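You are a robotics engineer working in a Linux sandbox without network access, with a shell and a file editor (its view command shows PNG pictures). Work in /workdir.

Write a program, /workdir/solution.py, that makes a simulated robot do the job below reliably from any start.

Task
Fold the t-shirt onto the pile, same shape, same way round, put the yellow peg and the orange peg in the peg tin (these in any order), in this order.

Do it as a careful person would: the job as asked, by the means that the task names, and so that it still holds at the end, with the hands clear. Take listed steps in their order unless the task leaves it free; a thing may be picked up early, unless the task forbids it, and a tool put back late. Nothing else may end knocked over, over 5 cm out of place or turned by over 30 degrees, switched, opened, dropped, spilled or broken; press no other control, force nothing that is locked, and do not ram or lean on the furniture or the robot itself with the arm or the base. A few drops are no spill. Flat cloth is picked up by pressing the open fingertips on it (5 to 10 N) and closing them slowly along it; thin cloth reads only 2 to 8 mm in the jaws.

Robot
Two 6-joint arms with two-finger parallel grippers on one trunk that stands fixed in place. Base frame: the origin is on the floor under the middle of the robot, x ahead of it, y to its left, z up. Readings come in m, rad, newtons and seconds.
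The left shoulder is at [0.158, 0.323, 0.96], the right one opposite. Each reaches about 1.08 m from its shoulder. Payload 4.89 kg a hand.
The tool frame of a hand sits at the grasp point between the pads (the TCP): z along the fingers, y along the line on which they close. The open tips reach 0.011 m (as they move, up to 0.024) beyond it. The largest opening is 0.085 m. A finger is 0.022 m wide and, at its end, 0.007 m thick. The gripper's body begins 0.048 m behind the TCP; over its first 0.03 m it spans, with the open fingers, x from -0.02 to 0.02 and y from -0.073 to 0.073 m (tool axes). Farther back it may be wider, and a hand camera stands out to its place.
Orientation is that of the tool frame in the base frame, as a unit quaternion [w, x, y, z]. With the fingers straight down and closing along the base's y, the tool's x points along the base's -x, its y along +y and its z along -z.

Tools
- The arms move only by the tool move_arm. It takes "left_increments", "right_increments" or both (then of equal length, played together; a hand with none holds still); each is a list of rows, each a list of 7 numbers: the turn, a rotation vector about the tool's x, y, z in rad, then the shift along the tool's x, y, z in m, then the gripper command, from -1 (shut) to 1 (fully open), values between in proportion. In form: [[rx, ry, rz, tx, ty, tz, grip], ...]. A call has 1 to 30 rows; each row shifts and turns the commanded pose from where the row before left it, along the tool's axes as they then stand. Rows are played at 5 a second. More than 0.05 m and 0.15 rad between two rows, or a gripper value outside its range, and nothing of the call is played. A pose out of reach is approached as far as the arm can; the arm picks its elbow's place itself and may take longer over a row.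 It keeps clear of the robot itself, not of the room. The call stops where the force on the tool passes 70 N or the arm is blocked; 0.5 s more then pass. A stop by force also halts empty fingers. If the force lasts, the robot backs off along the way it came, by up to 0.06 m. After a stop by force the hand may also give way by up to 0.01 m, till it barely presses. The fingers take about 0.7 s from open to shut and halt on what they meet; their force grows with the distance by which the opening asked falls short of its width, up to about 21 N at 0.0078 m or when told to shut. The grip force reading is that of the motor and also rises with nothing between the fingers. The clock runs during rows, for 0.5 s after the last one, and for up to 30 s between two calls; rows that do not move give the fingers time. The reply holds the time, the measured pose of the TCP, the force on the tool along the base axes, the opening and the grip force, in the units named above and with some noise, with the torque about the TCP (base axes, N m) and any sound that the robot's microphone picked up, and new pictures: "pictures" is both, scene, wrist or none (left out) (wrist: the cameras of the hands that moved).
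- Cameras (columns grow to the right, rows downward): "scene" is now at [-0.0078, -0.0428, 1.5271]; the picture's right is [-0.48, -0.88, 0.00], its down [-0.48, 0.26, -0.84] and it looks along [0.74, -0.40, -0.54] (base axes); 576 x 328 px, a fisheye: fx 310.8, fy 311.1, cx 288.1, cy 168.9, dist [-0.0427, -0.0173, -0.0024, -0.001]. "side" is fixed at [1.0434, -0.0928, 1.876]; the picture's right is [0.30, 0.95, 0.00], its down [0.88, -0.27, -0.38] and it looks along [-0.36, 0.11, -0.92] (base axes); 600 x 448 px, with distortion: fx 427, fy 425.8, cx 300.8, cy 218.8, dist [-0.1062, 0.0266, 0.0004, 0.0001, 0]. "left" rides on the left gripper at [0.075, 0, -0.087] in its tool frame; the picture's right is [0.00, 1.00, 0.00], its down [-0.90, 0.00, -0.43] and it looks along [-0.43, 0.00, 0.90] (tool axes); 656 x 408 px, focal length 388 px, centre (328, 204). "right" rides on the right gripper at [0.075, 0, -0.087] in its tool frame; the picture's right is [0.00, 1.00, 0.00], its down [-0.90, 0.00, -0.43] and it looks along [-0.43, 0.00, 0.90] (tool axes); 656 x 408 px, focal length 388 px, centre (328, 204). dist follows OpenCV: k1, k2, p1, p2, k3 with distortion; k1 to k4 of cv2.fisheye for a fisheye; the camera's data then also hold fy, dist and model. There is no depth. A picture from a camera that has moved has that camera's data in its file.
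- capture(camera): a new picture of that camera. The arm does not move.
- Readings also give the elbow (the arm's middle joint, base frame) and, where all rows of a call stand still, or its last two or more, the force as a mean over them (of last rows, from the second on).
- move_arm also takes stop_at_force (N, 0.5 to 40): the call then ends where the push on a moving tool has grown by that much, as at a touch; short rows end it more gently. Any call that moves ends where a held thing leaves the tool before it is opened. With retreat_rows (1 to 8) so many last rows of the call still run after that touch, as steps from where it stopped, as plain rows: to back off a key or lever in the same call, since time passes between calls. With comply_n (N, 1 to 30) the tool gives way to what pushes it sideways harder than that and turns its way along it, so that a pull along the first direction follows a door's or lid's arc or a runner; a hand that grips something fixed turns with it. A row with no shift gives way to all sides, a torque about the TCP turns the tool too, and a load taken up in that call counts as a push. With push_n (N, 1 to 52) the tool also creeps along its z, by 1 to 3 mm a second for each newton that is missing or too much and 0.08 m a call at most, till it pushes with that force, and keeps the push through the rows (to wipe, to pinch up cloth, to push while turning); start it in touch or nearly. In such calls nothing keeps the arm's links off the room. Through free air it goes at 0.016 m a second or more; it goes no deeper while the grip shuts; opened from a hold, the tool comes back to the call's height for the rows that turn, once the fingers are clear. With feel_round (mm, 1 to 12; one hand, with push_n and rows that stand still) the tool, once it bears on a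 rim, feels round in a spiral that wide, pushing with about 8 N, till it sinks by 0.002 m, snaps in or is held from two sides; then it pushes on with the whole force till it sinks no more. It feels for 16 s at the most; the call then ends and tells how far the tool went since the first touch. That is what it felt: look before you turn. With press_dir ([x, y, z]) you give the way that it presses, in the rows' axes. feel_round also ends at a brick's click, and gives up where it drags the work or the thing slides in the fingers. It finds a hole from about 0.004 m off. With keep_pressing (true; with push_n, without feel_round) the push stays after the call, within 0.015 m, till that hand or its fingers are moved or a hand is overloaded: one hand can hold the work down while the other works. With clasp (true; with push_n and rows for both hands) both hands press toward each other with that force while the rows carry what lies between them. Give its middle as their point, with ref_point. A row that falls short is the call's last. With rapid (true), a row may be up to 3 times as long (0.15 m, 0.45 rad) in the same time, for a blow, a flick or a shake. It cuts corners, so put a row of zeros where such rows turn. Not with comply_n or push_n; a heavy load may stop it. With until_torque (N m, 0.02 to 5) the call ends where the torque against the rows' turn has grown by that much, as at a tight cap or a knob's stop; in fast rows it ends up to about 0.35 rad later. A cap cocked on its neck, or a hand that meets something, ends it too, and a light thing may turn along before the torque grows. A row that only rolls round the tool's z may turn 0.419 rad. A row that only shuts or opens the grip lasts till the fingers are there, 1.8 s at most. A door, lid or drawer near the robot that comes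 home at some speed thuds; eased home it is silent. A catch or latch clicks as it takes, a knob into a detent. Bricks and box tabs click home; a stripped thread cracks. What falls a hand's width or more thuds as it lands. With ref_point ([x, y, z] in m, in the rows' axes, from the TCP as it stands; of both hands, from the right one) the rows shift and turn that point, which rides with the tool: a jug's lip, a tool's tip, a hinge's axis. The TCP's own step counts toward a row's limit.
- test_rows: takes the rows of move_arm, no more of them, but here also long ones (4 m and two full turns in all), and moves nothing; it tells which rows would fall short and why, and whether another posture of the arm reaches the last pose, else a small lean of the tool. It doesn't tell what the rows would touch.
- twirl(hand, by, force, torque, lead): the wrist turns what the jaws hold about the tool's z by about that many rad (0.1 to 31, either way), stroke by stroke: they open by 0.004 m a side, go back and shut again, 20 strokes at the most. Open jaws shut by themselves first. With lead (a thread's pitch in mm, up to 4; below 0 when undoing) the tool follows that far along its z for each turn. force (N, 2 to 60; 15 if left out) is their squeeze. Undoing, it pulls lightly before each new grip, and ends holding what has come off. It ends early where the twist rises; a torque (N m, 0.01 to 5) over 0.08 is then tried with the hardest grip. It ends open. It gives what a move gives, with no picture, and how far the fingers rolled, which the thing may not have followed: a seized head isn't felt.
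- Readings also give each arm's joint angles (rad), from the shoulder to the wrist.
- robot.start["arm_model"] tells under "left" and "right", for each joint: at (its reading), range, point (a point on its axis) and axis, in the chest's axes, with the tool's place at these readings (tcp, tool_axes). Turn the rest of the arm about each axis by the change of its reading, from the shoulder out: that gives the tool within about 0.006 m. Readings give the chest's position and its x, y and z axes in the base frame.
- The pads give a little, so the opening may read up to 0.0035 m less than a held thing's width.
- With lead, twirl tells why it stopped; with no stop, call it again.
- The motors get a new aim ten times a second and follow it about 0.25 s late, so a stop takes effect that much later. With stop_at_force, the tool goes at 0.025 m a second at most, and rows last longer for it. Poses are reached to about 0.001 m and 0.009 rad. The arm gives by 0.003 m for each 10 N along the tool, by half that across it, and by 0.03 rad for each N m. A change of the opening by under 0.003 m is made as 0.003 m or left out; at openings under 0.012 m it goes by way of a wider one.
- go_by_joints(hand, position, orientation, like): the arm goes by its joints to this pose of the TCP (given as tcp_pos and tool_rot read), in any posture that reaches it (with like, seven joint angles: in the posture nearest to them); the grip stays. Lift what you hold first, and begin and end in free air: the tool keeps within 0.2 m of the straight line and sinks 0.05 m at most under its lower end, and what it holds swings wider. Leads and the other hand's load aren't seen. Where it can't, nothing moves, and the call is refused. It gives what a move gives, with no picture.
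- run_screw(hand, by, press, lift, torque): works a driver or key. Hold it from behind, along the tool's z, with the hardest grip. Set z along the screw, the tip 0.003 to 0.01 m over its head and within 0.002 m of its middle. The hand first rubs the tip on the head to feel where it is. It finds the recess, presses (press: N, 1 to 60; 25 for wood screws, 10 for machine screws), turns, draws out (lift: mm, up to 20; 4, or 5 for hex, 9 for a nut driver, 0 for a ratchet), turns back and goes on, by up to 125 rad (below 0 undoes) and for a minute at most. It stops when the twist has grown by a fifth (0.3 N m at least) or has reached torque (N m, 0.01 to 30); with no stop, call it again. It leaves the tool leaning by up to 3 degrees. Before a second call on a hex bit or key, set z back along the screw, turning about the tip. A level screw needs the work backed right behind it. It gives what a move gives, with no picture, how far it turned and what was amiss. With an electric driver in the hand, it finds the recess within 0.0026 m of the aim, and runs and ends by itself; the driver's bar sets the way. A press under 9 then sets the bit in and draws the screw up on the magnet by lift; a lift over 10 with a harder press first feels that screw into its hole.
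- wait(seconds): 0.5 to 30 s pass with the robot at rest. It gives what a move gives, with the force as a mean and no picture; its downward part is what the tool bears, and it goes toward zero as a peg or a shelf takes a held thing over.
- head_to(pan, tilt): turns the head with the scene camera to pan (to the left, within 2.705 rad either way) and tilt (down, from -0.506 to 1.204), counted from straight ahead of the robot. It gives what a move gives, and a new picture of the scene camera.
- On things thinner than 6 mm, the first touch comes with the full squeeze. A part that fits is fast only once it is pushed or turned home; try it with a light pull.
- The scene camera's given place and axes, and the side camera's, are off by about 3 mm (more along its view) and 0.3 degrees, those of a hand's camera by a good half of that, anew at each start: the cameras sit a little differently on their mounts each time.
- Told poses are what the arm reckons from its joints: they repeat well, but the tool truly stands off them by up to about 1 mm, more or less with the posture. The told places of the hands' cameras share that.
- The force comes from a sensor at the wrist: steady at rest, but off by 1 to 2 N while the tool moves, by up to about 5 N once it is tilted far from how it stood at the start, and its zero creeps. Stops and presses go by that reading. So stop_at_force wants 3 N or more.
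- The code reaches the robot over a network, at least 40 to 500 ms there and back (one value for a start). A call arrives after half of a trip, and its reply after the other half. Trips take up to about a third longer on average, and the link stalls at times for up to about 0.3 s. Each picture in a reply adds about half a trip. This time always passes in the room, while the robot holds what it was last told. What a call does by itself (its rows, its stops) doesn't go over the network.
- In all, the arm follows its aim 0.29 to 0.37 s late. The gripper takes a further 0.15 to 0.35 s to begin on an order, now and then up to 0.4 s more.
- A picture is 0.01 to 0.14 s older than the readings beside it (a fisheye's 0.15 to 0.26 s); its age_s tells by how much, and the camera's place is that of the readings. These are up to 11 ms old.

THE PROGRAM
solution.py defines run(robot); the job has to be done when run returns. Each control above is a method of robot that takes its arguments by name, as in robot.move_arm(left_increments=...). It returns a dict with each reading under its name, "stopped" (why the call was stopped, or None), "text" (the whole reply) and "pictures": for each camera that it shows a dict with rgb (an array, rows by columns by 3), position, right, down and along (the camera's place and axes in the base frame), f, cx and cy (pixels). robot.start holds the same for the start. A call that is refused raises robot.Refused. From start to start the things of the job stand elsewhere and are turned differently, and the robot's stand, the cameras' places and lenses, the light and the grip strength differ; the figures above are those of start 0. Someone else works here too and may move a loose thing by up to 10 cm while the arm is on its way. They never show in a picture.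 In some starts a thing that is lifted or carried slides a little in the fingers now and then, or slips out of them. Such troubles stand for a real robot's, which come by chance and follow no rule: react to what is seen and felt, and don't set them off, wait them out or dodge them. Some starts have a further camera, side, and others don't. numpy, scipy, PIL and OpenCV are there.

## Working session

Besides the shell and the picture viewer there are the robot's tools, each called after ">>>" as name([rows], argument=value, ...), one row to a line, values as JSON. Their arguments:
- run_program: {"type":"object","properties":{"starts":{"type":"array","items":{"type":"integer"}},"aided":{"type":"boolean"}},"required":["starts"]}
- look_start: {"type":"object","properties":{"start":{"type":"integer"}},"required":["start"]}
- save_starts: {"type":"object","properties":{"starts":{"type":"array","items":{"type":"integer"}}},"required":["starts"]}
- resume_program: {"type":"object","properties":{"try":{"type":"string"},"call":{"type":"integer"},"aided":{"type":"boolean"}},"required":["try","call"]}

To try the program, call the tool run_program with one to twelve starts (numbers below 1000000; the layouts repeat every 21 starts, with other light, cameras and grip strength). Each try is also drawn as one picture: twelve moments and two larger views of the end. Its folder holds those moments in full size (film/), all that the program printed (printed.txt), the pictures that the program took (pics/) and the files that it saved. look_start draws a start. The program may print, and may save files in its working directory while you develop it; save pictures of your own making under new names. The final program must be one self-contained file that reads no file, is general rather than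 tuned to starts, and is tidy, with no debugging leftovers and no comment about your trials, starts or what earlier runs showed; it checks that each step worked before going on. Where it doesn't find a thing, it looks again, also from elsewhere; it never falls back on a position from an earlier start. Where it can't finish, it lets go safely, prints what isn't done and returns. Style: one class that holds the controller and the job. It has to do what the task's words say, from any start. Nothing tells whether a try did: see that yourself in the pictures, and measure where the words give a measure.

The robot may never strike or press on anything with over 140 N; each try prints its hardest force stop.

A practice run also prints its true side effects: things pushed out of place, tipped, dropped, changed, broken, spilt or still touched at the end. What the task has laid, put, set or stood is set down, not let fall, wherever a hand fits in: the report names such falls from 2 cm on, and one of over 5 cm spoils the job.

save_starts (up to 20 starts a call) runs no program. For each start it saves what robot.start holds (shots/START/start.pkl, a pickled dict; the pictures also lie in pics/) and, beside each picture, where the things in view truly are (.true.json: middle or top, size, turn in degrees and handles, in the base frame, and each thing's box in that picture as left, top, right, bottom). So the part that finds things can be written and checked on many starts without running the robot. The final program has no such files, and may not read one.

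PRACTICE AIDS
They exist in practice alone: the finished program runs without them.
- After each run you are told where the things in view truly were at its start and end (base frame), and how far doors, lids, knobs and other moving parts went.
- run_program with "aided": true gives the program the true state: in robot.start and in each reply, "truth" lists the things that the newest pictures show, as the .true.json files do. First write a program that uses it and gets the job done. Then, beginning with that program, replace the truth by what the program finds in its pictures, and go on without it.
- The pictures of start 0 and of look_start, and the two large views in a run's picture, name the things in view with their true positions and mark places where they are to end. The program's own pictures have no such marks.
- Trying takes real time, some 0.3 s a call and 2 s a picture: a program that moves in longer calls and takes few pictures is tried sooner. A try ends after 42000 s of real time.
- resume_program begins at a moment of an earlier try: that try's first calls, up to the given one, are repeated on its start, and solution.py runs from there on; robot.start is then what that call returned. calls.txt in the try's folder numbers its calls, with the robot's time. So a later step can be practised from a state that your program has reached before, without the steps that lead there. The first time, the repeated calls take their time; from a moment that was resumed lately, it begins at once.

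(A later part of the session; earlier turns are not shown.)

>>> run_program(starts=[0,3,9,13,14,8,17,19], aided=true)

```text
start 0: the program ran to its end; ended at 198 s after 99 calls; force stops 0; side effects: none; picture: runs/008_start0/film.png
truly, at the start (base frame, m): sky blue t-shirt middle [0.887, -0.328, 0.766], its own corners (two of the hem, then the upper outer ends) [[0.903, -0.338, 0.741], [0.883, -0.274, 0.741], [0.87, -0.234, 0.745], [0.934, -0.414, 0.741]], the middle of its top edge [0.914, -0.216, 0.741], 24% lying open; yellow peg middle [1.012, 0.033, 0.748], turned 162.0 degrees; peg tin top [0.823, 0.038, 0.744], turned -107.0 degrees; orange peg middle [0.934, 0.26, 0.748], turned 30.0 degrees
truly, at the end (base frame, m): sky blue t-shirt middle [0.888, -0.328, 0.765], its own corners (two of the hem, then the upper outer ends) [[0.903, -0.338, 0.741], [0.883, -0.274, 0.741], [0.87, -0.234, 0.745], [0.934, -0.414, 0.741]], the middle of its top edge [0.914, -0.216, 0.741], 24% lying open; yellow peg middle [0.819, 0.065, 0.752], turned 66.0 degrees; peg tin top [0.829, 0.037, 0.744], turned -107.0 degrees; orange peg middle [0.839, 0.02, 0.752], turned -109.0 degrees
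063j z0.028 F[-0.2 -0.2 -0.6] o0.0161
[84 167.1|667] move_arm carry<move_peg<move_peg 1  l: 0.128+0.064j z0.008 F[ 0.1 -0.6  2.6] o0.0161
[85 169.6|673] move_arm carry<move_peg<move_peg 6  l: 0.128+0.064j z0.089 F[-0.3 -0.4 -1. ] o0.0268
[85 169.6|673] >> moved yellow peg 0.291+0.382j -> 0.128+0.063j True
[86 171.8|677] move_arm look_at<inspect<tin_place 7 R l: 0.114+0.053j z0.200 F[ 0.2  0.3 -1. ] o0.0852 r: -0.232-0.422j z0.300 F[-0.2  0.1  0.7] o0.0852
[87 171.8|678] capture look_at<inspect<tin_place left 
[87 171.8|678] >> tin 0.136+0.042j 73 size 0.142+0.095j true 0.134+0.041j -107
[87 171.8|678] >> in tin yellow peg True true 0.128+0.067j 74
[88 173.4|681] move_arm look_at<inspect<tin_place 2  l: 0.114+0.053j z0.200 F[ 0.3  0.1 -0.8] o0.0852 r: -0.232-0.422j z0.300 F[0.  0.5 0.6] o0.0852
[89 173.4|682] capture look_at<inspect<tin_place left 
[89 173.4|682] >> tin 0.136+0.042j 73 size 0.142+0.095j true 0.134+0.041j -107
[89 173.4|682] >> in tin orange peg False true 0.177+0.380j 0
[90 175.4|686] move_arm look_at<inspect<peg_place 4 R l: 0.154+0.382j z0.200 F[ 0.2 -0.1 -0.1] o0.0852 r: -0.232-0.423j z0.300 F[ 0.  -0.3  0.3] o0.0852
[91 175.4|688] capture look_at<inspect<peg_place left 
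[91 175.4|688] >> orange peg 0.179+0.382j -0 true 0.177+0.380j 0
[92 177.6|691] move_arm carry<move_peg<move_peg 5 R l: 0.179+0.383j z0.004 F[ 0.6 -0.4 -0.4] o0.0424
[93 184.7|707] move_arm carry<move_peg<move_peg 5  l: 0.179+0.383j z0.003 F[ 0.2 -1.2 -0.2] o0.0151
[94 188.9|720] move_arm carry<move_peg<move_peg 17  l: 0.145+0.021j z0.028 F[ 0.6  0.1 -0.4] o0.0151
[95 190.8|725] move_arm carry<move_peg<move_peg 1  l: 0.145+0.021j z0.008 F[ 0.2 -0.1  0.2] o0.0151
   ! stopped in row 1 (left hand): the force on the tool changed by as much as was asked; the commanded pose now lies on the row's line, as far along as the tool got
[96 193.3|732] move_arm carry<move_peg<move_peg 6  l: 0.144+0.021j z0.090 F[ 0.  -1.1 -0.2] o0.0271
[96 193.3|732] >> moved orange peg 0.179+0.382j -> 0.144+0.020j True
[97 195.6|736] move_arm look_at<inspect<tin_place 7 R l: 0.112+0.053j z0.200 F[ 0.1 -0.1 -1.1] o0.0852 r: -0.232-0.423j z0.300 F[0.4 0.2 0.8] o0.0852
[98 195.6|738] capture look_at<inspect<tin_place left 
[98 195.6|738] >> tin 0.136+0.041j 73 size 0.142+0.095j true 0.135+0.040j -107
[98 195.6|738] >> in tin orange peg True true 0.145+0.023j -109
[99 197.9|743] move_arm rest<do_job<run 5 R l: -0.236+0.420j z0.298 F[0.8 0.9 0.4] o0.0852 r: -0.232-0.422j z0.300 F[ 0.1 -0.6  0.1] o0.0852

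start 3: the program ran to its end; ended at 147 s after 83 calls; force stops 0; side effects: none; picture: runs/008_start3/film.png
truly, at the start (base frame, m): sky blue t-shirt middle [0.895, -0.098, 0.766], its own corners (two of the hem, then the upper outer ends) [[0.913, -0.103, 0.741], [0.874, -0.048, 0.741], [0.849, -0.014, 0.745], [0.967, -0.165, 0.741]], the middle of its top edge [0.884, 0.017, 0.741], 24% lying open; yellow peg middle [0.865, 0.452, 0.748], turned 115.0 degrees; peg tin top [0.791, 0.293, 0.744], turned -105.0 degrees; orange peg middle [0.902, 0.266, 0.748], turned -40.0 degrees; peg tin middle [0.791, 0.293, 0.76], turned -105.0 degrees
truly, at the end (base frame, m): sky blue t-shirt middle [0.895, -0.098, 0.766], its own corners (two of the hem, then the upper outer ends) [[0.913, -0.103, 0.741], [0.874, -0.048, 0.741], [0.849, -0.014, 0.745], [0.967, -0.165, 0.741]], the middle of its top edge [0.884, 0.017, 0.741], 24% lying open; yellow peg middle [0.773, 0.319, 0.752], turned -108.0 degrees; peg tin top [0.786, 0.296, 0.744], turned -105.0 degrees; orange peg middle [0.794, 0.276, 0.752], turned 73.0 degrees
0.0421
[66 118.4|428] move_arm carry<move_peg<move_peg 5  l: 0.202+0.474j z0.004 F[-0.4  0.1  0.5] o0.0156
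[67 121.8|440] move_arm carry<move_peg<move_peg 13  l: 0.081+0.318j z0.028 F[0.1 0.3 0.1] o0.0156
[68 123.5|446] move_arm carry<move_peg<move_peg 1  l: 0.081+0.319j z0.007 F[0.  0.6 1.4] o0.0156
[69 125.8|452] move_arm carry<move_peg<move_peg 6  l: 0.081+0.318j z0.089 F[-0.2  0.1 -0.2] o0.0273
[69 125.8|452] >> moved yellow peg 0.203+0.473j -> 0.082+0.318j True
[70 128.0|459] move_arm look_at<inspect<tin_place 7 R l: 0.065+0.302j z0.200 F[0.2 0.3 0.2] o0.0853 r: -0.236-0.420j z0.300 F[-0.2 -0.3  0.4] o0.0853
[71 128.0|460] capture look_at<inspect<tin_place left 
[71 128.0|460] >> tin 0.088+0.298j 75 size 0.141+0.094j true 0.090+0.296j -105
[71 128.0|460] >> in tin yellow peg True true 0.079+0.318j -104
[72 129.5|463] move_arm look_at<inspect<tin_place 2  l: 0.062+0.304j z0.200 F[-0.1  0.1  0.2] o0.0853 r: -0.236-0.420j z0.300 F[-0.5 -0.5  0.1] o0.0853
[73 129.5|464] capture look_at<inspect<tin_place left 
[73 129.5|464] >> tin 0.088+0.298j 75 size 0.141+0.095j true 0.090+0.296j -105
[73 129.5|464] >> in tin orange peg False true 0.252+0.380j -2
[74 131.2|467] move_arm look_at<inspect<peg_place 3 R l: 0.223+0.383j z0.200 F[ 0.2 -0.1  0.2] o0.0853 r: -0.236-0.420j z0.300 F[-0.2 -0.4 -0.1] o0.0853
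[75 131.2|468] capture look_at<inspect<peg_place left 
[75 131.2|468] >> orange peg 0.251+0.383j -2 true 0.252+0.380j -2
[76 133.3|472] move_arm carry<move_peg<move_peg 5 R l: 0.251+0.384j z0.004 F[0.2 0.3 0.7] o0.0416
[77 135.7|479] move_arm carry<move_peg<move_peg 5  l: 0.251+0.384j z0.004 F[0.  0.4 0.4] o0.0156
[78 139.2|490] move_arm carry<move_peg<move_peg 13  l: 0.097+0.277j z0.028 F[-0.1  0.2  0.4] o0.0156
[79 140.9|495] move_arm carry<move_peg<move_peg 1  l: 0.097+0.277j z0.008 F[-0.5  0.1  2.6] o0.0156
[80 143.4|503] move_arm carry<move_peg<move_peg 6  l: 0.096+0.277j z0.090 F[-0.1  0.5  0.3] o0.0268
[80 143.4|503] >> moved orange peg 0.251+0.383j -> 0.097+0.277j True
[81 145.6|509] move_arm look_at<inspect<tin_place 7 R l: 0.063+0.303j z0.200 F[ 0.  -0.1  0.5] o0.0853 r: -0.236-0.420j z0.300 F[-0.1 -0.1 -0.1] o0.0853
[82 145.6|510] capture look_at<inspect<tin_place left 
[82 145.6|510] >> tin 0.088+0.298j 75 size 0.141+0.095j true 0.090+0.296j -105
[82 145.6|510] >> in tin orange peg True true 0.098+0.276j 73
[83 147.4|514] move_arm rest<do_job<run 3 R l: -0.237+0.419j z0.299 F[-0.2  0.4  0.3] o0.0853 r: -0.236-0.420j z0.300 F[-0.7 -0.1  0.1] o0.0853

start 9: the program ran to its end; ended at 25 s after 18 calls; force stops 0; side effects: none; picture: runs/008_start9/film.png
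truly, at the start (base frame, m): sky blue t-shirt middle [0.554, -0.524, 0.766], its own corners (two of the hem, then the upper outer ends) [[0.566, -0.539, 0.741], [0.568, -0.473, 0.741], [0.568, -0.43, 0.745], [0.571, -0.622, 0.741]], the middle of its top edge [0.615, -0.427, 0.741], 24% lying open; yellow peg middle [1.036, -0.305, 0.748], turned -161.0 degrees; peg tin top [0.706, -0.243, 0.744], turned -132.0 degrees; orange peg middle [0.709, -0.406, 0.748], turned 11.0 degrees; peg tin middle [0.706, -0.243, 0.76], turned -132.0 degrees; folded red t-shirt middle [0.323, -0.804, 0.771], turned -160.0 degrees; folded white t-shirt middle [0.317, -0.801, 0.75], turned -162.0 degrees
truly, at the end (base frame, m): sky blue t-shirt middle [0.554, -0.524, 0.766], its own corners (two of the hem, then the upper outer ends) [[0.566, -0.539, 0.741], [0.568, -0.473, 0.741], [0.568, -0.43, 0.745], [0.571, -0.622, 0.741]], the middle of its top edge [0.615, -0.427, 0.741], 24% lying open; yellow peg middle [1.036, -0.305, 0.748], turned -161.0 degrees; peg tin top [0.706, -0.243, 0.744], turned -132.0 degrees; orange peg middle [0.709, -0.406, 0.748], turned 11.0 degrees; peg tin middle [0.706, -0.243, 0.76], turned -132.0 degrees
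[1 2.0|8] move_arm rest<survey<survey 5 R l: 0.460+0.419j z0.300 F[ 0.4 -0.2 -0.2] o0.0853 r: 0.460-0.420j z0.300 F[ 0.3 -0.5 -0.1] o0.0853
[2 3.7|17] head_to scene_picture<survey<survey  
[3 5.7|23] move_arm rest<survey<survey 3 R l: -0.447+0.342j z0.300 F[-0.2  0.4 -0.3] o0.0853 r: 0.140-0.260j z0.300 F[0.2 0.2 0.1] o0.0853
[4 7.5|33] head_to scene_picture<survey<survey  
[5 9.0|38] move_arm rest<search<survey 1  l: -0.450+0.343j z0.300 F[-0.2  0.1  0.1] o0.0853 r: 0.138-0.258j z0.300 F[0.  0.3 0.2] o0.0853
[6 10.3|45] head_to scene_picture<search<survey  
[7 12.2|54] head_to scene_picture<search<survey  
[8 14.3|64] head_to scene_picture<search<survey  
[9 16.3|71] move_arm look_at<search<survey 4 R l: -0.450+0.343j z0.300 F[ 0.1  0.2 -0.1] o0.0853 r: 0.086+0.050j z0.419 F[-0.2 -0.2 -0.6] o0.0853
[10 16.3|73] capture look_at<search<survey right 
[11 18.2|79] move_arm look_at<search<survey 2 R l: -0.450+0.342j z0.300 F[ 0.1 -0.1  0.2] o0.0853 r: 0.098+0.137j z0.418 F[ 0.2 -0.2 -0.2] o0.0853
[12 18.2|81] capture look_at<search<survey right 
[13 20.1|86] move_arm look_at<search<survey 2 R l: -0.451+0.343j z0.300 F[ 0.   0.  -0.1] o0.0853 r: 0.108+0.229j z0.418 F[-0.2 -0.3  0.1] o0.0853
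[14 20.1|89] capture look_at<search<survey right 
[15 22.1|95] move_arm look_at<search<survey 2 R l: -0.451+0.343j z0.300 F[-0.1 -0.2 -0.2] o0.0853 r: 0.118+0.323j z0.418 F[ 0.3 -0.3  0. ] o0.0853
[16 22.1|97] capture look_at<search<survey right 
[17 24.2|104] move_arm look_at<search<survey 2 R l: -0.450+0.343j z0.300 F[-0.3  0.   0.3] o0.0853 r: 0.126+0.418j z0.418 F[-0.6 -0.2 -0.3] o0.0853
[18 24.2|106] capture look_at<search<survey right 
Traceback (most recent call last):
  File "solution.py", line 840, in run
    try: Try(robot).do_job()
         ~~~~~~~~~~~~~~~~~^^
  File "solution.py", line 770, in do_job
    self.survey()
    ~~~~~~~~~~~^^
  File "solution.py", line 817, in survey
    super().survey(); s.log('>> table', s.origin, np.angle(s.inward) / DEG, np.array(s.table_ends))
    ~~~~~~~~~~~~~~^^
  File "solution.py", line 371, in survey
    self.places[name] = self.search(name) if points is None else points.mean()
                        ~~~~~~~~~~~^^^^^^
  File "solution.py", line 359, in search
    raise RuntimeError(f"the {name} is nowhere to be seen")
RuntimeError: the pile is nowhere to be seen

start 13: the program ran to its end; ended at 239 s after 120 calls; force stops 0; side effects: none; picture: runs/008_start13/film.png
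truly, at the start (base frame, m): sky blue t-shirt middle [0.953, -0.149, 0.766], its own corners (two of the hem, then the upper outer ends) [[0.97, -0.156, 0.741], [0.938, -0.098, 0.741], [0.916, -0.062, 0.745], [1.017, -0.224, 0.741]], the middle of its top edge [0.955, -0.034, 0.741], 24% lying open; yellow peg middle [0.931, 0.486, 0.748], turned -154.0 degrees; peg tin top [0.912, 0.183, 0.744], turned -112.0 degrees; orange peg middle [0.876, 0.344, 0.748], turned -80.0 degrees
truly, at the end (base frame, m): sky blue t-shirt middle [0.953, -0.149, 0.766], its own corners (two of the hem, then the upper outer ends) [[0.97, -0.156, 0.741], [0.938, -0.098, 0.741], [0.916, -0.062, 0.745], [1.017, -0.224, 0.741]], the middle of its top edge [0.955, -0.034, 0.741], 24% lying open; yellow peg middle [0.904, 0.206, 0.752], turned -115.0 degrees; peg tin top [0.913, 0.182, 0.744], turned -112.0 degrees; orange peg middle [0.92, 0.161, 0.752], turned 67.0 degrees
R l: 0.183+0.464j z0.200 F[ 0.1 -0.1 -0.3] o0.0851 r: -0.291-0.422j z0.299 F[ 0.4 -0.1 -0.1] o0.0851
[103 203.0|720] capture look_at<inspect<peg_place left 
[103 203.0|720] >> orange peg 0.326+0.470j -1 true 0.326+0.470j -1
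[104 205.7|725] move_arm carry<move_peg<move_peg 6 R l: 0.325+0.471j z0.008 F[-0.2  0.2  0. ] o0.0423
[105 208.4|732] move_arm carry<move_peg<move_peg 5  l: 0.325+0.471j z0.008 F[-0.4  0.6 -0.5] o0.0161
[106 210.8|738] move_arm carry<move_peg<move_peg 6  l: 0.219+0.471j z0.028 F[-0.2  0.4 -0.5] o0.0161
[107 212.6|743] move_arm carry<move_peg<move_peg 1  l: 0.219+0.471j z0.008 F[-0.2  0.4  0. ] o0.0161
[108 215.0|749] move_arm carry<move_peg<move_peg 6  l: 0.219+0.471j z0.089 F[-0.1  0.5 -0.9] o0.0273
[108 215.0|749] >> moved orange peg 0.326+0.470j -> 0.220+0.470j True
[109 216.9|753] move_arm look_at<inspect<tin_place 5 R l: 0.138+0.187j z0.200 F[-0.1  0.2 -0.1] o0.0851 r: -0.292-0.421j z0.299 F[ 0.1 -0.2  0.2] o0.0851
[110 216.9|755] capture look_at<inspect<tin_place left 
[110 216.9|755] >> tin 0.163+0.180j 68 size 0.141+0.094j true 0.162+0.180j -112
[110 216.9|755] >> in tin orange peg False true 0.220+0.471j -1
[111 219.4|759] move_arm look_at<inspect<peg_place 4 R l: 0.184+0.469j z0.200 F[-0.5  0.1  0. ] o0.0851 r: -0.291-0.421j z0.299 F[-0.1 -0.2 -0.4] o0.0851
[112 219.4|761] capture look_at<inspect<peg_place left 
[112 219.4|761] >> orange peg 0.221+0.471j -2 true 0.220+0.471j -1
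[113 222.3|765] move_arm carry<move_peg<move_peg 5 R l: 0.221+0.472j z0.004 F[0.  0.6 0.4] o0.0423
[114 224.7|770] move_arm carry<move_peg<move_peg 5  l: 0.220+0.472j z0.004 F[ 0.1  0.1 -0.3] o0.0157
[115 228.2|780] move_arm carry<move_peg<move_peg 12  l: 0.169+0.158j z0.028 F[-0.1 -0.3  0.2] o0.0157
[116 230.1|785] move_arm carry<move_peg<move_peg 1  l: 0.169+0.159j z0.007 F[-0.1  0.   1. ] o0.0157
[117 232.4|791] move_arm carry<move_peg<move_peg 6  l: 0.169+0.159j z0.089 F[-0.1  0.1 -0.4] o0.0273
[117 232.4|791] >> moved orange peg 0.221+0.471j -> 0.169+0.158j True
[118 234.8|796] move_arm look_at<inspect<tin_place 7 R l: 0.139+0.188j z0.200 F[-0.2 -0.2 -0.3] o0.0851 r: -0.291-0.421j z0.299 F[ 0.4 -0.3  0.2] o0.0851
[119 234.8|798] capture look_at<inspect<tin_place left 
[119 234.8|798] >> tin 0.163+0.180j 68 size 0.141+0.094j true 0.162+0.180j -112
[119 234.8|798] >> in tin orange peg True true 0.169+0.159j 67
[120 238.2|804] move_arm rest<do_job<run 5 R l: -0.290+0.419j z0.300 F[ 0.5 -0.1 -0.2] o0.0851 r: -0.292-0.422j z0.299 F[0.1 0.1 0. ] o0.0851

start 14: the program ran to its end; ended at 132 s after 80 calls; force stops 0; side effects: none; picture: runs/008_start14/film.png
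truly, at the start (base frame, m): sky blue t-shirt middle [0.793, -0.143, 0.766], its own corners (two of the hem, then the upper outer ends) [[0.808, -0.155, 0.741], [0.796, -0.089, 0.741], [0.787, -0.048, 0.745], [0.83, -0.234, 0.741]], the middle of its top edge [0.832, -0.035, 0.741], 24% lying open; yellow peg middle [0.696, 0.407, 0.748], turned 144.0 degrees; peg tin top [0.817, 0.15, 0.744], turned 33.0 degrees; orange peg middle [0.875, 0.329, 0.748], turned 111.0 degrees; peg tin middle [0.817, 0.15, 0.76], turned 33.0 degrees
truly, at the end (base frame, m): sky blue t-shirt middle [0.793, -0.143, 0.766], its own corners (two of the hem, then the upper outer ends) [[0.808, -0.155, 0.741], [0.796, -0.089, 0.741], [0.787, -0.048, 0.745], [0.83, -0.234, 0.741]], the middle of its top edge [0.832, -0.035, 0.741], 24% lying open; yellow peg middle [0.825, 0.176, 0.752], turned -150.0 degrees; peg tin top [0.818, 0.15, 0.744], turned 33.0 degrees; orange peg middle [0.811, 0.129, 0.752], turned -145.0 degrees; folded red t-shirt middle [0.794, -0.426, 0.771], turned -64.0 degrees; folded white t-shirt middle [0.795, -0.425, 0.75], turned -63.0 degrees
z0.028 F[0.2 0.1 0. ] o0.0156
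[65 109.7|488] move_arm carry<move_peg<move_peg 1  l: 0.223+0.177j z0.008 F[-0.6  0.1  2.4] o0.0156
[66 112.0|496] move_arm carry<move_peg<move_peg 6  l: 0.223+0.178j z0.090 F[-0.1  0.  -0.1] o0.0272
[66 112.0|496] >> moved yellow peg 0.093+0.412j -> 0.223+0.177j True
[67 113.7|501] move_arm look_at<inspect<tin_place 5 R l: 0.191+0.163j z0.200 F[ 0.2  0.4 -0.4] o0.0848 r: -0.140-0.418j z0.299 F[ 0.4 -0.1 -0.5] o0.0848
[68 113.7|502] capture look_at<inspect<tin_place left 
[68 113.7|502] >> tin 0.216+0.156j 34 size 0.140+0.091j true 0.215+0.156j 33
[68 113.7|502] >> in tin yellow peg True true 0.223+0.178j -145
[69 115.0|505] move_arm look_at<inspect<tin_place 2  l: 0.191+0.164j z0.200 F[-0.1  0.2 -0.3] o0.0848 r: -0.140-0.418j z0.299 F[ 0.3 -0.2 -0.2] o0.0848
[70 115.0|507] capture look_at<inspect<tin_place left 
[70 115.0|507] >> tin 0.216+0.156j 34 size 0.140+0.091j true 0.215+0.156j 33
[70 115.0|507] >> in tin orange peg False true 0.331+0.361j 179
[71 116.7|512] move_arm look_at<inspect<peg_place 3 R l: 0.303+0.361j z0.201 F[ 0.1 -0.4 -0.1] o0.0848 r: -0.140-0.419j z0.299 F[ 0.  -0.1  0. ] o0.0848
[72 116.7|513] capture look_at<inspect<peg_place left 
[72 116.7|513] >> orange peg 0.332+0.362j 0 true 0.331+0.361j 179
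[73 118.6|518] move_arm carry<move_peg<move_peg 5 R l: 0.331+0.363j z0.004 F[ 0.   0.5 -0.3] o0.0416
[74 121.0|525] move_arm carry<move_peg<move_peg 5  l: 0.331+0.363j z0.004 F[-0.1  0.5  0.1] o0.0156
[75 123.7|534] move_arm carry<move_peg<move_peg 10  l: 0.209+0.135j z0.028 F[-0.4  0.5 -0.3] o0.0156
[76 125.5|540] move_arm carry<move_peg<move_peg 1  l: 0.209+0.135j z0.008 F[-0.3  0.1  1.3] o0.0156
   ! stopped in row 1 (left hand): the force on the tool changed by as much as was asked; the commanded pose now lies on the row's line, as far along as the tool got
[77 127.9|546] move_arm carry<move_peg<move_peg 6  l: 0.209+0.135j z0.090 F[ 0.2  0.2 -0.4] o0.0276
[77 127.9|546] >> moved orange peg 0.332+0.362j -> 0.209+0.134j True
[78 129.6|550] move_arm look_at<inspect<tin_place 5 R l: 0.192+0.164j z0.200 F[ 0.1 -0.2 -0.5] o0.0852 r: -0.140-0.418j z0.299 F[-0.1 -0.6  0.2] o0.0852
[79 129.6|551] capture look_at<inspect<tin_place left 
[79 129.6|551] >> tin 0.216+0.156j 34 size 0.140+0.091j true 0.215+0.156j 33
[79 129.6|551] >> in tin orange peg True true 0.208+0.134j -145
[80 132.2|556] move_arm rest<do_job<run 4 R l: -0.144+0.420j z0.301 F[ 0.3  0.  -0.2] o0.0852 r: -0.140-0.419j z0.299 F[-0.3 -0.3  0.3] o0.0848

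start 8: the program ran to its end; ended at 176 s after 99 calls; force stops 0; side effects: none; picture: runs/008_start8/film.png
truly, at the start (base frame, m): sky blue t-shirt middle [0.823, -0.233, 0.766], its own corners (two of the hem, then the upper outer ends) [[0.838, -0.245, 0.741], [0.825, -0.179, 0.741], [0.817, -0.138, 0.745], [0.861, -0.324, 0.741]], the middle of its top edge [0.861, -0.124, 0.741], 24% lying open; yellow peg middle [1.036, 0.203, 0.748], turned -70.0 degrees; peg tin top [0.734, 0.174, 0.744], turned -71.0 degrees; orange peg middle [0.881, 0.199, 0.748], turned -99.0 degrees; peg tin middle [0.734, 0.174, 0.76], turned -71.0 degrees; folded red t-shirt middle [0.84, -0.563, 0.771], turned -101.0 degrees; folded white t-shirt middle [0.836, -0.575, 0.75], turned -104.0 degrees
truly, at the end (base frame, m): sky blue t-shirt middle [0.823, -0.233, 0.766], its own corners (two of the hem, then the upper outer ends) [[0.838, -0.245, 0.741], [0.825, -0.179, 0.741], [0.817, -0.138, 0.745], [0.861, -0.324, 0.741]], the middle of its top edge [0.861, -0.124, 0.741], 24% lying open; yellow peg middle [0.703, 0.181, 0.752], turned -75.0 degrees; peg tin top [0.728, 0.172, 0.744], turned -70.0 degrees; orange peg middle [0.744, 0.158, 0.752], turned -71.0 degrees
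4
[82 147.5|556] move_arm carry<move_peg<move_peg 5  l: 0.298+0.219j z0.004 F[-0.2  0.3  0.2] o0.0156
[83 150.4|566] move_arm carry<move_peg<move_peg 10  l: 0.055+0.188j z0.029 F[-0.6  0.7 -0.3] o0.0156
[84 152.2|572] move_arm carry<move_peg<move_peg 1  l: 0.055+0.189j z0.008 F[-0.8  0.1  0.7] o0.0156
[85 154.4|579] move_arm carry<move_peg<move_peg 6  l: 0.055+0.188j z0.091 F[-0.3  0.7  0.1] o0.0276
[85 154.4|579] >> moved yellow peg 0.298+0.219j -> 0.055+0.189j True
[86 156.4|583] move_arm look_at<inspect<tin_place 5 R l: 0.050+0.185j z0.201 F[-0.3  0.3  0.1] o0.0852 r: -0.189-0.421j z0.301 F[-0.1  0.4  0.4] o0.0852
[87 156.4|585] capture look_at<inspect<tin_place left 
[87 156.4|585] >> tin 0.072+0.176j 110 size 0.140+0.092j true 0.076+0.175j -70
[87 156.4|585] >> in tin yellow peg True true 0.055+0.185j -69
[88 158.1|589] move_arm look_at<inspect<tin_place 2  l: 0.048+0.185j z0.200 F[-0.5  0.7  0. ] o0.0852 r: -0.189-0.421j z0.300 F[0.  0.7 0.2] o0.0852
[89 158.1|590] capture look_at<inspect<tin_place left 
[89 158.1|590] >> tin 0.072+0.176j 110 size 0.140+0.092j true 0.076+0.175j -70
[89 158.1|590] >> in tin orange peg False true 0.233+0.332j 2
[90 159.9|593] move_arm look_at<inspect<peg_place 3 R l: 0.204+0.333j z0.200 F[-0.7 -0.3 -0.5] o0.0852 r: -0.189-0.421j z0.301 F[-0.7  0.2  0. ] o0.0852
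[91 159.9|595] capture look_at<inspect<peg_place left 
[91 159.9|595] >> orange peg 0.230+0.334j 2 true 0.233+0.332j 2
[92 162.2|599] move_arm carry<move_peg<move_peg 5 R l: 0.230+0.333j z0.004 F[-0.3  0.   0.5] o0.042
[93 164.7|606] move_arm carry<move_peg<move_peg 5  l: 0.230+0.333j z0.004 F[-0.5  0.5  0.5] o0.0156
[94 168.2|618] move_arm carry<move_peg<move_peg 13  l: 0.091+0.164j z0.029 F[-0.2  0.   0.2] o0.0156
[95 170.0|625] move_arm carry<move_peg<move_peg 1  l: 0.091+0.164j z0.008 F[0.  0.5 1.1] o0.0156
[96 172.3|631] move_arm carry<move_peg<move_peg 6  l: 0.091+0.164j z0.091 F[-0.2  0.  -0.2] o0.0276
[96 172.3|631] >> moved orange peg 0.230+0.334j -> 0.091+0.164j True
[97 174.2|636] move_arm look_at<inspect<tin_place 5 R l: 0.048+0.186j z0.201 F[-1.  -0.3 -0.3] o0.0852 r: -0.189-0.421j z0.301 F[-0.6  0.4 -0.2] o0.0852
[98 174.2|638] capture look_at<inspect<tin_place left 
[98 174.2|639] >> tin 0.072+0.176j 110 size 0.140+0.092j true 0.076+0.175j -70
[98 174.2|639] >> in tin orange peg True true 0.092+0.161j -71
[99 176.2|642] move_arm rest<do_job<run 3 R l: -0.194+0.420j z0.300 F[-0.5  0.1 -0.3] o0.0852 r: -0.190-0.421j z0.301 F[-0.4 -0.3 -0.5] o0.0852

start 17: the program ran to its end; ended at 124 s after 79 calls; force stops 0; side effects: none; picture: runs/008_start17/film.png
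truly, at the start (base frame, m): sky blue t-shirt middle [0.926, -0.134, 0.766], its own corners (two of the hem, then the upper outer ends) [[0.945, -0.135, 0.741], [0.895, -0.091, 0.741], [0.863, -0.063, 0.745], [1.011, -0.184, 0.741]], the middle of its top edge [0.89, -0.025, 0.741], 24% lying open; yellow peg middle [0.951, 0.266, 0.748], turned -10.0 degrees; peg tin top [0.801, 0.47, 0.744], turned -65.0 degrees; orange peg middle [0.853, 0.216, 0.748], turned 59.0 degrees; peg tin middle [0.801, 0.47, 0.76], turned -65.0 degrees
truly, at the end (base frame, m): sky blue t-shirt middle [0.926, -0.134, 0.766], its own corners (two of the hem, then the upper outer ends) [[0.945, -0.135, 0.741], [0.895, -0.091, 0.741], [0.863, -0.063, 0.745], [1.011, -0.184, 0.741]], the middle of its top edge [0.89, -0.025, 0.741], 24% lying open; yellow peg middle [0.775, 0.478, 0.752], turned -70.0 degrees; peg tin top [0.8, 0.47, 0.744], turned -65.0 degrees; orange peg middle [0.818, 0.458, 0.752], turned -65.0 degrees
1.2 1.1] o0.0425
[62 97.8|419] move_arm carry<move_peg<move_peg 5  l: 0.250+0.389j z0.004 F[ 0.6 -0.5 -0.1] o0.0157
[63 101.0|427] move_arm carry<move_peg<move_peg 12  l: 0.079+0.478j z0.027 F[0.3 0.7 0.7] o0.0157
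[64 102.6|432] move_arm carry<move_peg<move_peg 1  l: 0.079+0.478j z0.007 F[ 0.9 -0.2  1.9] o0.0157
[65 104.8|437] move_arm carry<move_peg<move_peg 6  l: 0.079+0.479j z0.090 F[ 0.  -0.2 -0.2] o0.0272
[65 104.8|437] >> moved yellow peg 0.250+0.390j -> 0.079+0.479j True
[66 106.8|442] move_arm look_at<inspect<tin_place 6 R l: 0.073+0.467j z0.199 F[ 0.7  0.6 -0.2] o0.0851 r: -0.241-0.421j z0.300 F[0.2 0.6 0.5] o0.0851
[67 106.8|443] capture look_at<inspect<tin_place left 
[67 106.8|443] >> tin 0.097+0.468j 115 size 0.139+0.091j true 0.100+0.469j -65
[67 106.8|443] >> in tin yellow peg True true 0.079+0.478j -65
[68 108.1|446] move_arm look_at<inspect<tin_place 2  l: 0.072+0.466j z0.200 F[ 1.3 -0.5  0.3] o0.0851 r: -0.241-0.421j z0.300 F[0.4 0.5 0.1] o0.0851
[69 108.1|447] capture look_at<inspect<tin_place left 
[69 108.1|447] >> tin 0.098+0.467j 115 size 0.138+0.092j true 0.100+0.469j -65
[69 108.1|447] >> in tin orange peg False true 0.231+0.490j -1
[70 109.6|450] move_arm look_at<inspect<peg_place 3 R l: 0.204+0.487j z0.200 F[0.1 0.5 0.9] o0.0851 r: -0.241-0.422j z0.300 F[0.6 0.3 0. ] o0.0851
[71 109.6|451] capture look_at<inspect<peg_place left 
[71 109.6|451] >> orange peg 0.230+0.490j -1 true 0.231+0.490j -1
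[72 111.5|455] move_arm carry<move_peg<move_peg 5 R l: 0.230+0.489j z0.004 F[ 0.4 -0.2  1. ] o0.0419
[73 113.7|460] move_arm carry<move_peg<move_peg 5  l: 0.230+0.489j z0.003 F[ 0.5 -0.3  0.4] o0.0157
[74 116.8|470] move_arm carry<move_peg<move_peg 12  l: 0.118+0.456j z0.027 F[1.1 0.  0.3] o0.0157
[75 118.4|474] move_arm carry<move_peg<move_peg 1  l: 0.118+0.457j z0.007 F[0.7 0.  1.5] o0.0157
[76 120.6|481] move_arm carry<move_peg<move_peg 6  l: 0.118+0.457j z0.089 F[-0.5  0.3  0.3] o0.0272
[76 120.6|481] >> moved orange peg 0.230+0.490j -> 0.118+0.457j True
[77 122.6|489] move_arm look_at<inspect<tin_place 6 R l: 0.072+0.466j z0.200 F[ 0.8 -0.5 -0.4] o0.0851 r: -0.241-0.421j z0.301 F[0.9 0.2 0.2] o0.0851
[78 122.6|490] capture look_at<inspect<tin_place left 
[78 122.6|490] >> tin 0.097+0.467j 115 size 0.139+0.092j true 0.100+0.469j -65
[78 122.6|490] >> in tin orange peg True true 0.118+0.457j -65
[79 124.3|494] move_arm rest<do_job<run 3 R l: -0.241+0.421j z0.299 F[ 0.6 -0.3  0.3] o0.0851 r: -0.241-0.421j z0.301 F[ 0.5  0.1 -0.3] o0.0851

start 19: the program ran to its end; ended at 206 s after 111 calls; force stops 0; side effects: gal peg yellow on the floor; picture: runs/008_start19/film.png
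truly, at the start (base frame, m): sky blue t-shirt middle [0.804, -0.301, 0.766], its own corners (two of the hem, then the upper outer ends) [[0.822, -0.308, 0.741], [0.791, -0.249, 0.741], [0.77, -0.212, 0.745], [0.867, -0.377, 0.741]], the middle of its top edge [0.809, -0.186, 0.741], 24% lying open; yellow peg middle [0.972, 0.296, 0.748], turned -161.0 degrees; peg tin top [0.676, 0.199, 0.744], turned -81.0 degrees; orange peg middle [0.776, 0.07, 0.748], turned 46.0 degrees
truly, at the end (base frame, m): sky blue t-shirt middle [0.804, -0.301, 0.766], its own corners (two of the hem, then the upper outer ends) [[0.822, -0.308, 0.741], [0.791, -0.249, 0.741], [0.77, -0.212, 0.745], [0.867, -0.377, 0.741]], the middle of its top edge [0.809, -0.186, 0.741], 24% lying open; yellow peg middle [-0.208, 0.28, 0.007], turned -77.0 degrees; peg tin top [0.06, -0.39, 0.004], turned -8.0 degrees; orange peg middle [0.826, 0.3, 0.748], turned -1.0 degrees
 186.1|654] move_arm look_at<inspect<tin_place 3 R l: -0.024+0.231j z0.320 F[ 0.2 -0.1  0. ] o0.0851 r: -0.146-0.422j z0.300 F[ 0.4 -0.2 -0.5] o0.0851
[97 186.1|655] capture look_at<inspect<tin_place left 
[98 188.2|659] move_arm rest<search<inspect 2 R l: -0.147+0.419j z0.300 F[0.2 0.  0.7] o0.0851 r: -0.146-0.422j z0.300 F[-0.1 -0.1 -0.3] o0.0851
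[99 189.8|664] head_to scene_picture<search<inspect  
[100 191.6|669] head_to scene_picture<search<inspect  
[101 193.7|675] head_to scene_picture<search<inspect  
[102 195.7|679] move_arm look_at<search<inspect 4 R l: -0.146+0.419j z0.300 F[ 0.1 -0.2  1. ] o0.0851 r: 0.057-0.656j z0.420 F[ 0.1  0.1 -0.4] o0.0851
[103 195.7|681] capture look_at<search<inspect right 
[104 198.7|687] move_arm look_at<search<inspect 3 R l: -0.147+0.419j z0.300 F[ 0.5 -0.3  0.9] o0.0851 r: 0.047-0.448j z0.420 F[ 0.2 -0.3 -0.2] o0.0851
[105 198.7|688] capture look_at<search<inspect right 
[106 200.8|691] move_arm look_at<search<inspect 3 R l: -0.147+0.420j z0.300 F[ 0.3 -0.6  0.7] o0.0851 r: 0.052-0.241j z0.420 F[-0.1 -0.7 -0.3] o0.0851
[107 200.8|693] capture look_at<search<inspect right 
[108 203.6|697] move_arm look_at<search<inspect 5 R l: 0.062+0.129j z0.420 F[0.1 0.7 0.4] o0.0851 r: -0.147-0.423j z0.299 F[ 0.6 -0.3  0.1] o0.0851
[109 203.6|699] capture look_at<search<inspect left 
[110 205.7|703] move_arm look_at<search<inspect 3 R l: 0.047+0.341j z0.420 F[ 0.3 -0.3  0.7] o0.0851 r: -0.146-0.423j z0.300 F[-0.1 -0.1 -0.2] o0.0851
[111 205.7|704] capture look_at<search<inspect left 
Traceback (most recent call last):
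  File "solution.py", line 840, in run
    try: Try(robot).do_job()
         ~~~~~~~~~~~~~~~~~^^
  File "solution.py", line 776, in do_job
    self.put_pegs_in_tin()
    ~~~~~~~~~~~~~~~~~~~~^^
  File "solution.py", line 503, in put_pegs_in_tin
    tin, size = self.tin_place()
                ~~~~~~~~~~~~~~^^
  File "solution.py", line 822, in tin_place
    p, size = super().tin_place(); s.log('>> tin', f'{p.at:.3f} {p.yaw/DEG:.0f} size {size:.3f}', s.true('tin')); return p, size
              ~~~~~~~~~~~~~~~~~^^
  File "solution.py", line 398, in tin_place
    return self.rectangle(self.inspect("tin"))
                          ~~~~~~~~~~~~^^^^^^^
  File "solution.py", line 378, in inspect
    self.places[name] = self.search(name)
                        ~~~~~~~~~~~^^^^^^
  File "solution.py", line 359, in search
    raise RuntimeError(f"the {name} is nowhere to be seen")
RuntimeError: the tin is nowhere to be seen
```

```bash
cd /workdir; grep -E '>>|!|Error' runs/008_start19/printed.txt | cut -c1-200 | head -70; sed -n '/^\[7[0-9] /p;/^\[8[0-9] /p;/^\[9[0-5] /p' runs/008_start19/printed.txt | grep -v '>>' | cut -c1-150
```

```text
[18 27.1|121] >> table (0.6057654566444232+2.2242965149585007e-05j) 0.0021038308018000986 [-0.91  0.52]
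[18 27.1|121] >> survey shirt 0.201-0.299j true 0.198-0.301j -0 corners 0.216-0.308j 0.185-0.249j 0.164-0.212j 0.261-0.377j neck 0.203-0.186j top 0.813
[18 27.1|121] >> survey pile 0.202-0.592j true 0.210-0.585j -62
[18 27.1|121] >> survey tin 0.066+0.206j true 0.070+0.199j -81
[18 27.1|121] >> survey yellow peg 0.374+0.307j true 0.366+0.296j -161
[18 27.1|121] >> survey orange peg 0.175+0.078j true 0.170+0.070j 46
   ! stopped in row 2 (right hand): the force on the tool changed by as much as was asked; the commanded pose now lies on the row's line, as far along as the tool got
[22 36.0|157] >> pile 0.204-0.589j 28.6 size 0.213+0.176j h 0.0417 true 0.210-0.585j -62
[24 38.6|171] >> tin 0.067+0.199j 99 size 0.140+0.092j true 0.070+0.199j -81
[26 40.7|179] >> orange peg 0.169+0.072j 46 true 0.170+0.070j 46
[31 53.4|239] >> moved orange peg 0.169+0.072j -> 0.220+0.300j True
[33 55.2|249] >> tin 0.068+0.199j 99 size 0.140+0.092j true 0.070+0.199j -81
   ! stopped in row 1 (left hand): the force on the tool changed by as much as was asked; the commanded pose now lies on the row's line, as far along as the tool got
[40 71.1|311] >> tin 0.089+0.322j 179 size 0.142+0.089j true 0.091+0.322j -0
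[42 73.3|320] >> push 0.204-0.589j 29 -> 0.265-0.687j -15 diff 0.91 dir -90
[46 82.4|351] >> see pile 0.251-0.681j -15.9 true 0.257-0.680j -106
[46 82.4|351] >> push 0.251-0.681j -16 -> 0.166-0.807j -62 diff 0.53 dir -90
[50 91.8|384] >> see pile 0.164-0.802j -66.6 true 0.166-0.805j -155
[50 91.8|384] >> push 0.164-0.802j -67 -> 0.110-0.589j -90 diff 0.22 dir -180
[54 101.2|412] >> see pile 0.112-0.588j -90.9 true 0.116-0.587j 179
[54 101.2|412] >> push 0.112-0.588j -91 -> 0.275-0.566j -53 diff 0.42 dir 90
[58 109.6|433] >> see pile 0.266-0.559j -52.6 true 0.270-0.558j -143
[58 109.6|433] >> push 0.266-0.559j -53 -> 0.174-0.696j -18 diff 0.40 dir -90
[62 118.8|458] >> see pile 0.165-0.694j -21.8 true 0.171-0.694j -112
[62 118.8|458] >> push 0.165-0.694j -22 -> 0.204-0.589j 29 diff 0.81 dir 90
[66 128.0|487] >> see pile 0.190-0.598j 32.7 true 0.194-0.593j -59
[68 130.2|494] >> tin 0.090+0.323j 180 size 0.141+0.089j true 0.091+0.322j -0
[75 144.8|538] >> tin 0.068+0.198j 99 size 0.140+0.092j true 0.070+0.198j -81
[77 146.7|543] >> tin 0.068+0.198j 99 size 0.140+0.092j true 0.070+0.198j -81
[77 146.7|543] >> in tin yellow peg False true 0.366+0.296j -161
[79 149.2|550] >> yellow peg 0.364+0.297j 19 true 0.366+0.296j -161
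[84 163.4|588] >> moved yellow peg 0.364+0.297j -> 0.051+0.214j True
[86 165.6|594] >> tin 0.066+0.198j 100 size 0.140+0.092j true 0.068+0.198j -80
[86 165.6|594] >> in tin yellow peg False true 0.048+0.210j 101
[88 167.5|600] >> yellow peg 0.064+0.273j 10 true 0.048+0.210j 101
[93 181.8|643] >> moved yellow peg 0.064+0.273j -> 0.049+0.214j True
   ! heard: thud, thud, thud, thud
    p, size = super().tin_place(); s.log('>> tin', f'{p.at:.3f} {p.yaw/DEG:.0f} size {size:.3f}', s.true('tin')); return p, size
    raise RuntimeError(f"the {name} is nowhere to be seen")
RuntimeError: the tin is nowhere to be seen
[70 135.1|507] move_arm carry<slide_tin<do_job 5  l: 0.090+0.282j z0.018 F[0.5 0.4 0.7] o0.0029
[71 138.7|520] move_arm carry<slide_tin<do_job 13  l: 0.028+0.193j z0.023 F[1.1 0.4 0. ] o0.0029
[72 140.0|524] move_arm carry<slide_tin<do_job 1  l: 0.028+0.193j z0.018 F[-0.1  0.6  2.8] o0.0029
[73 142.6|532] move_arm carry<slide_tin<do_job 6  l: 0.028+0.193j z0.090 F[ 0.3 -0.2  0.2] o0.04
[74 144.8|537] move_arm look_at<inspect<tin_place 6 R l: 0.043+0.208j z0.200 F[0.6 0.2 0.3] o0.0851 r: -0.146-0.422j z0.300 F[ 0.2 -0.1 -0.3] o0.0851
[75 144.8|538] capture look_at<inspect<tin_place left 
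[76 146.7|542] move_arm look_at<inspect<tin_place 2  l: 0.045+0.207j z0.200 F[0.4 0.5 0.4] o0.0851 r: -0.146-0.422j z0.300 F[ 0.   0.  -0.3] o0.0851
[77 146.7|543] capture look_at<inspect<tin_place left 
[78 149.2|548] move_arm look_at<inspect<peg_place 4 R l: 0.328+0.314j z0.200 F[-0.2  0.4  0.9] o0.0851 r: -0.146-0.422j z0.300 F[-0.2  0.  -0.3] o0.08
[79 149.2|550] capture look_at<inspect<peg_place left 
[80 152.6|557] move_arm carry<move_peg<move_peg 6 R l: 0.364+0.299j z0.005 F[-0.1 -0.4  1.1] o0.0424
[81 154.9|564] move_arm carry<move_peg<move_peg 5  l: 0.364+0.299j z0.005 F[0.2 0.  0.4] o0.0152
[82 159.1|576] move_arm carry<move_peg<move_peg 16  l: 0.051+0.214j z0.029 F[0.5 0.1 0.9] o0.0152
[83 161.0|582] move_arm carry<move_peg<move_peg 1  l: 0.051+0.214j z0.008 F[0.3 0.1 3.4] o0.0152
[84 163.4|588] move_arm carry<move_peg<move_peg 6  l: 0.052+0.214j z0.090 F[ 0.  -0.3  0.5] o0.0269
[85 165.6|592] move_arm look_at<inspect<tin_place 6 R l: 0.044+0.207j z0.201 F[ 0.7 -0.3  0.3] o0.0848 r: -0.146-0.422j z0.300 F[-0.3 -0.3 -0.6] o0.08
[86 165.6|594] capture look_at<inspect<tin_place left 
[87 167.5|598] move_arm look_at<inspect<peg_place 2  l: 0.027+0.223j z0.201 F[ 0.5 -0.3  0.4] o0.0848 r: -0.146-0.422j z0.300 F[ 0.2 -0.1 -0.7] o0.085
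[88 167.5|600] capture look_at<inspect<peg_place left 
[89 170.2|605] move_arm carry<move_peg<move_peg 6 R l: 0.064+0.273j z0.004 F[0.2 0.  1.5] o0.0419
[90 173.0|613] move_arm carry<move_peg<move_peg 5  l: 0.063+0.273j z0.004 F[0.2 0.  0.5] o0.0029
[91 177.0|629] move_arm carry<move_peg<move_peg 15  l: 0.049+0.214j z0.028 F[ 0.2  0.3 -0.2] o0.0029
[92 178.8|635] move_arm carry<move_peg<move_peg 1  l: 0.049+0.214j z0.007 F[0.1 0.2 0.1] o0.0029
[93 181.8|643] move_arm carry<move_peg<move_peg 6  l: 0.048+0.214j z0.090 F[0.7 0.  0.6] o0.0269
[94 184.0|648] move_arm look_at<inspect<tin_place 6 R l: 0.042+0.208j z0.200 F[0.4 0.1 0.1] o0.0851 r: -0.146-0.422j z0.300 F[ 0.3 -0.3 -0.2] o0.0851
[95 184.0|649] capture look_at<inspect<tin_place left 
```

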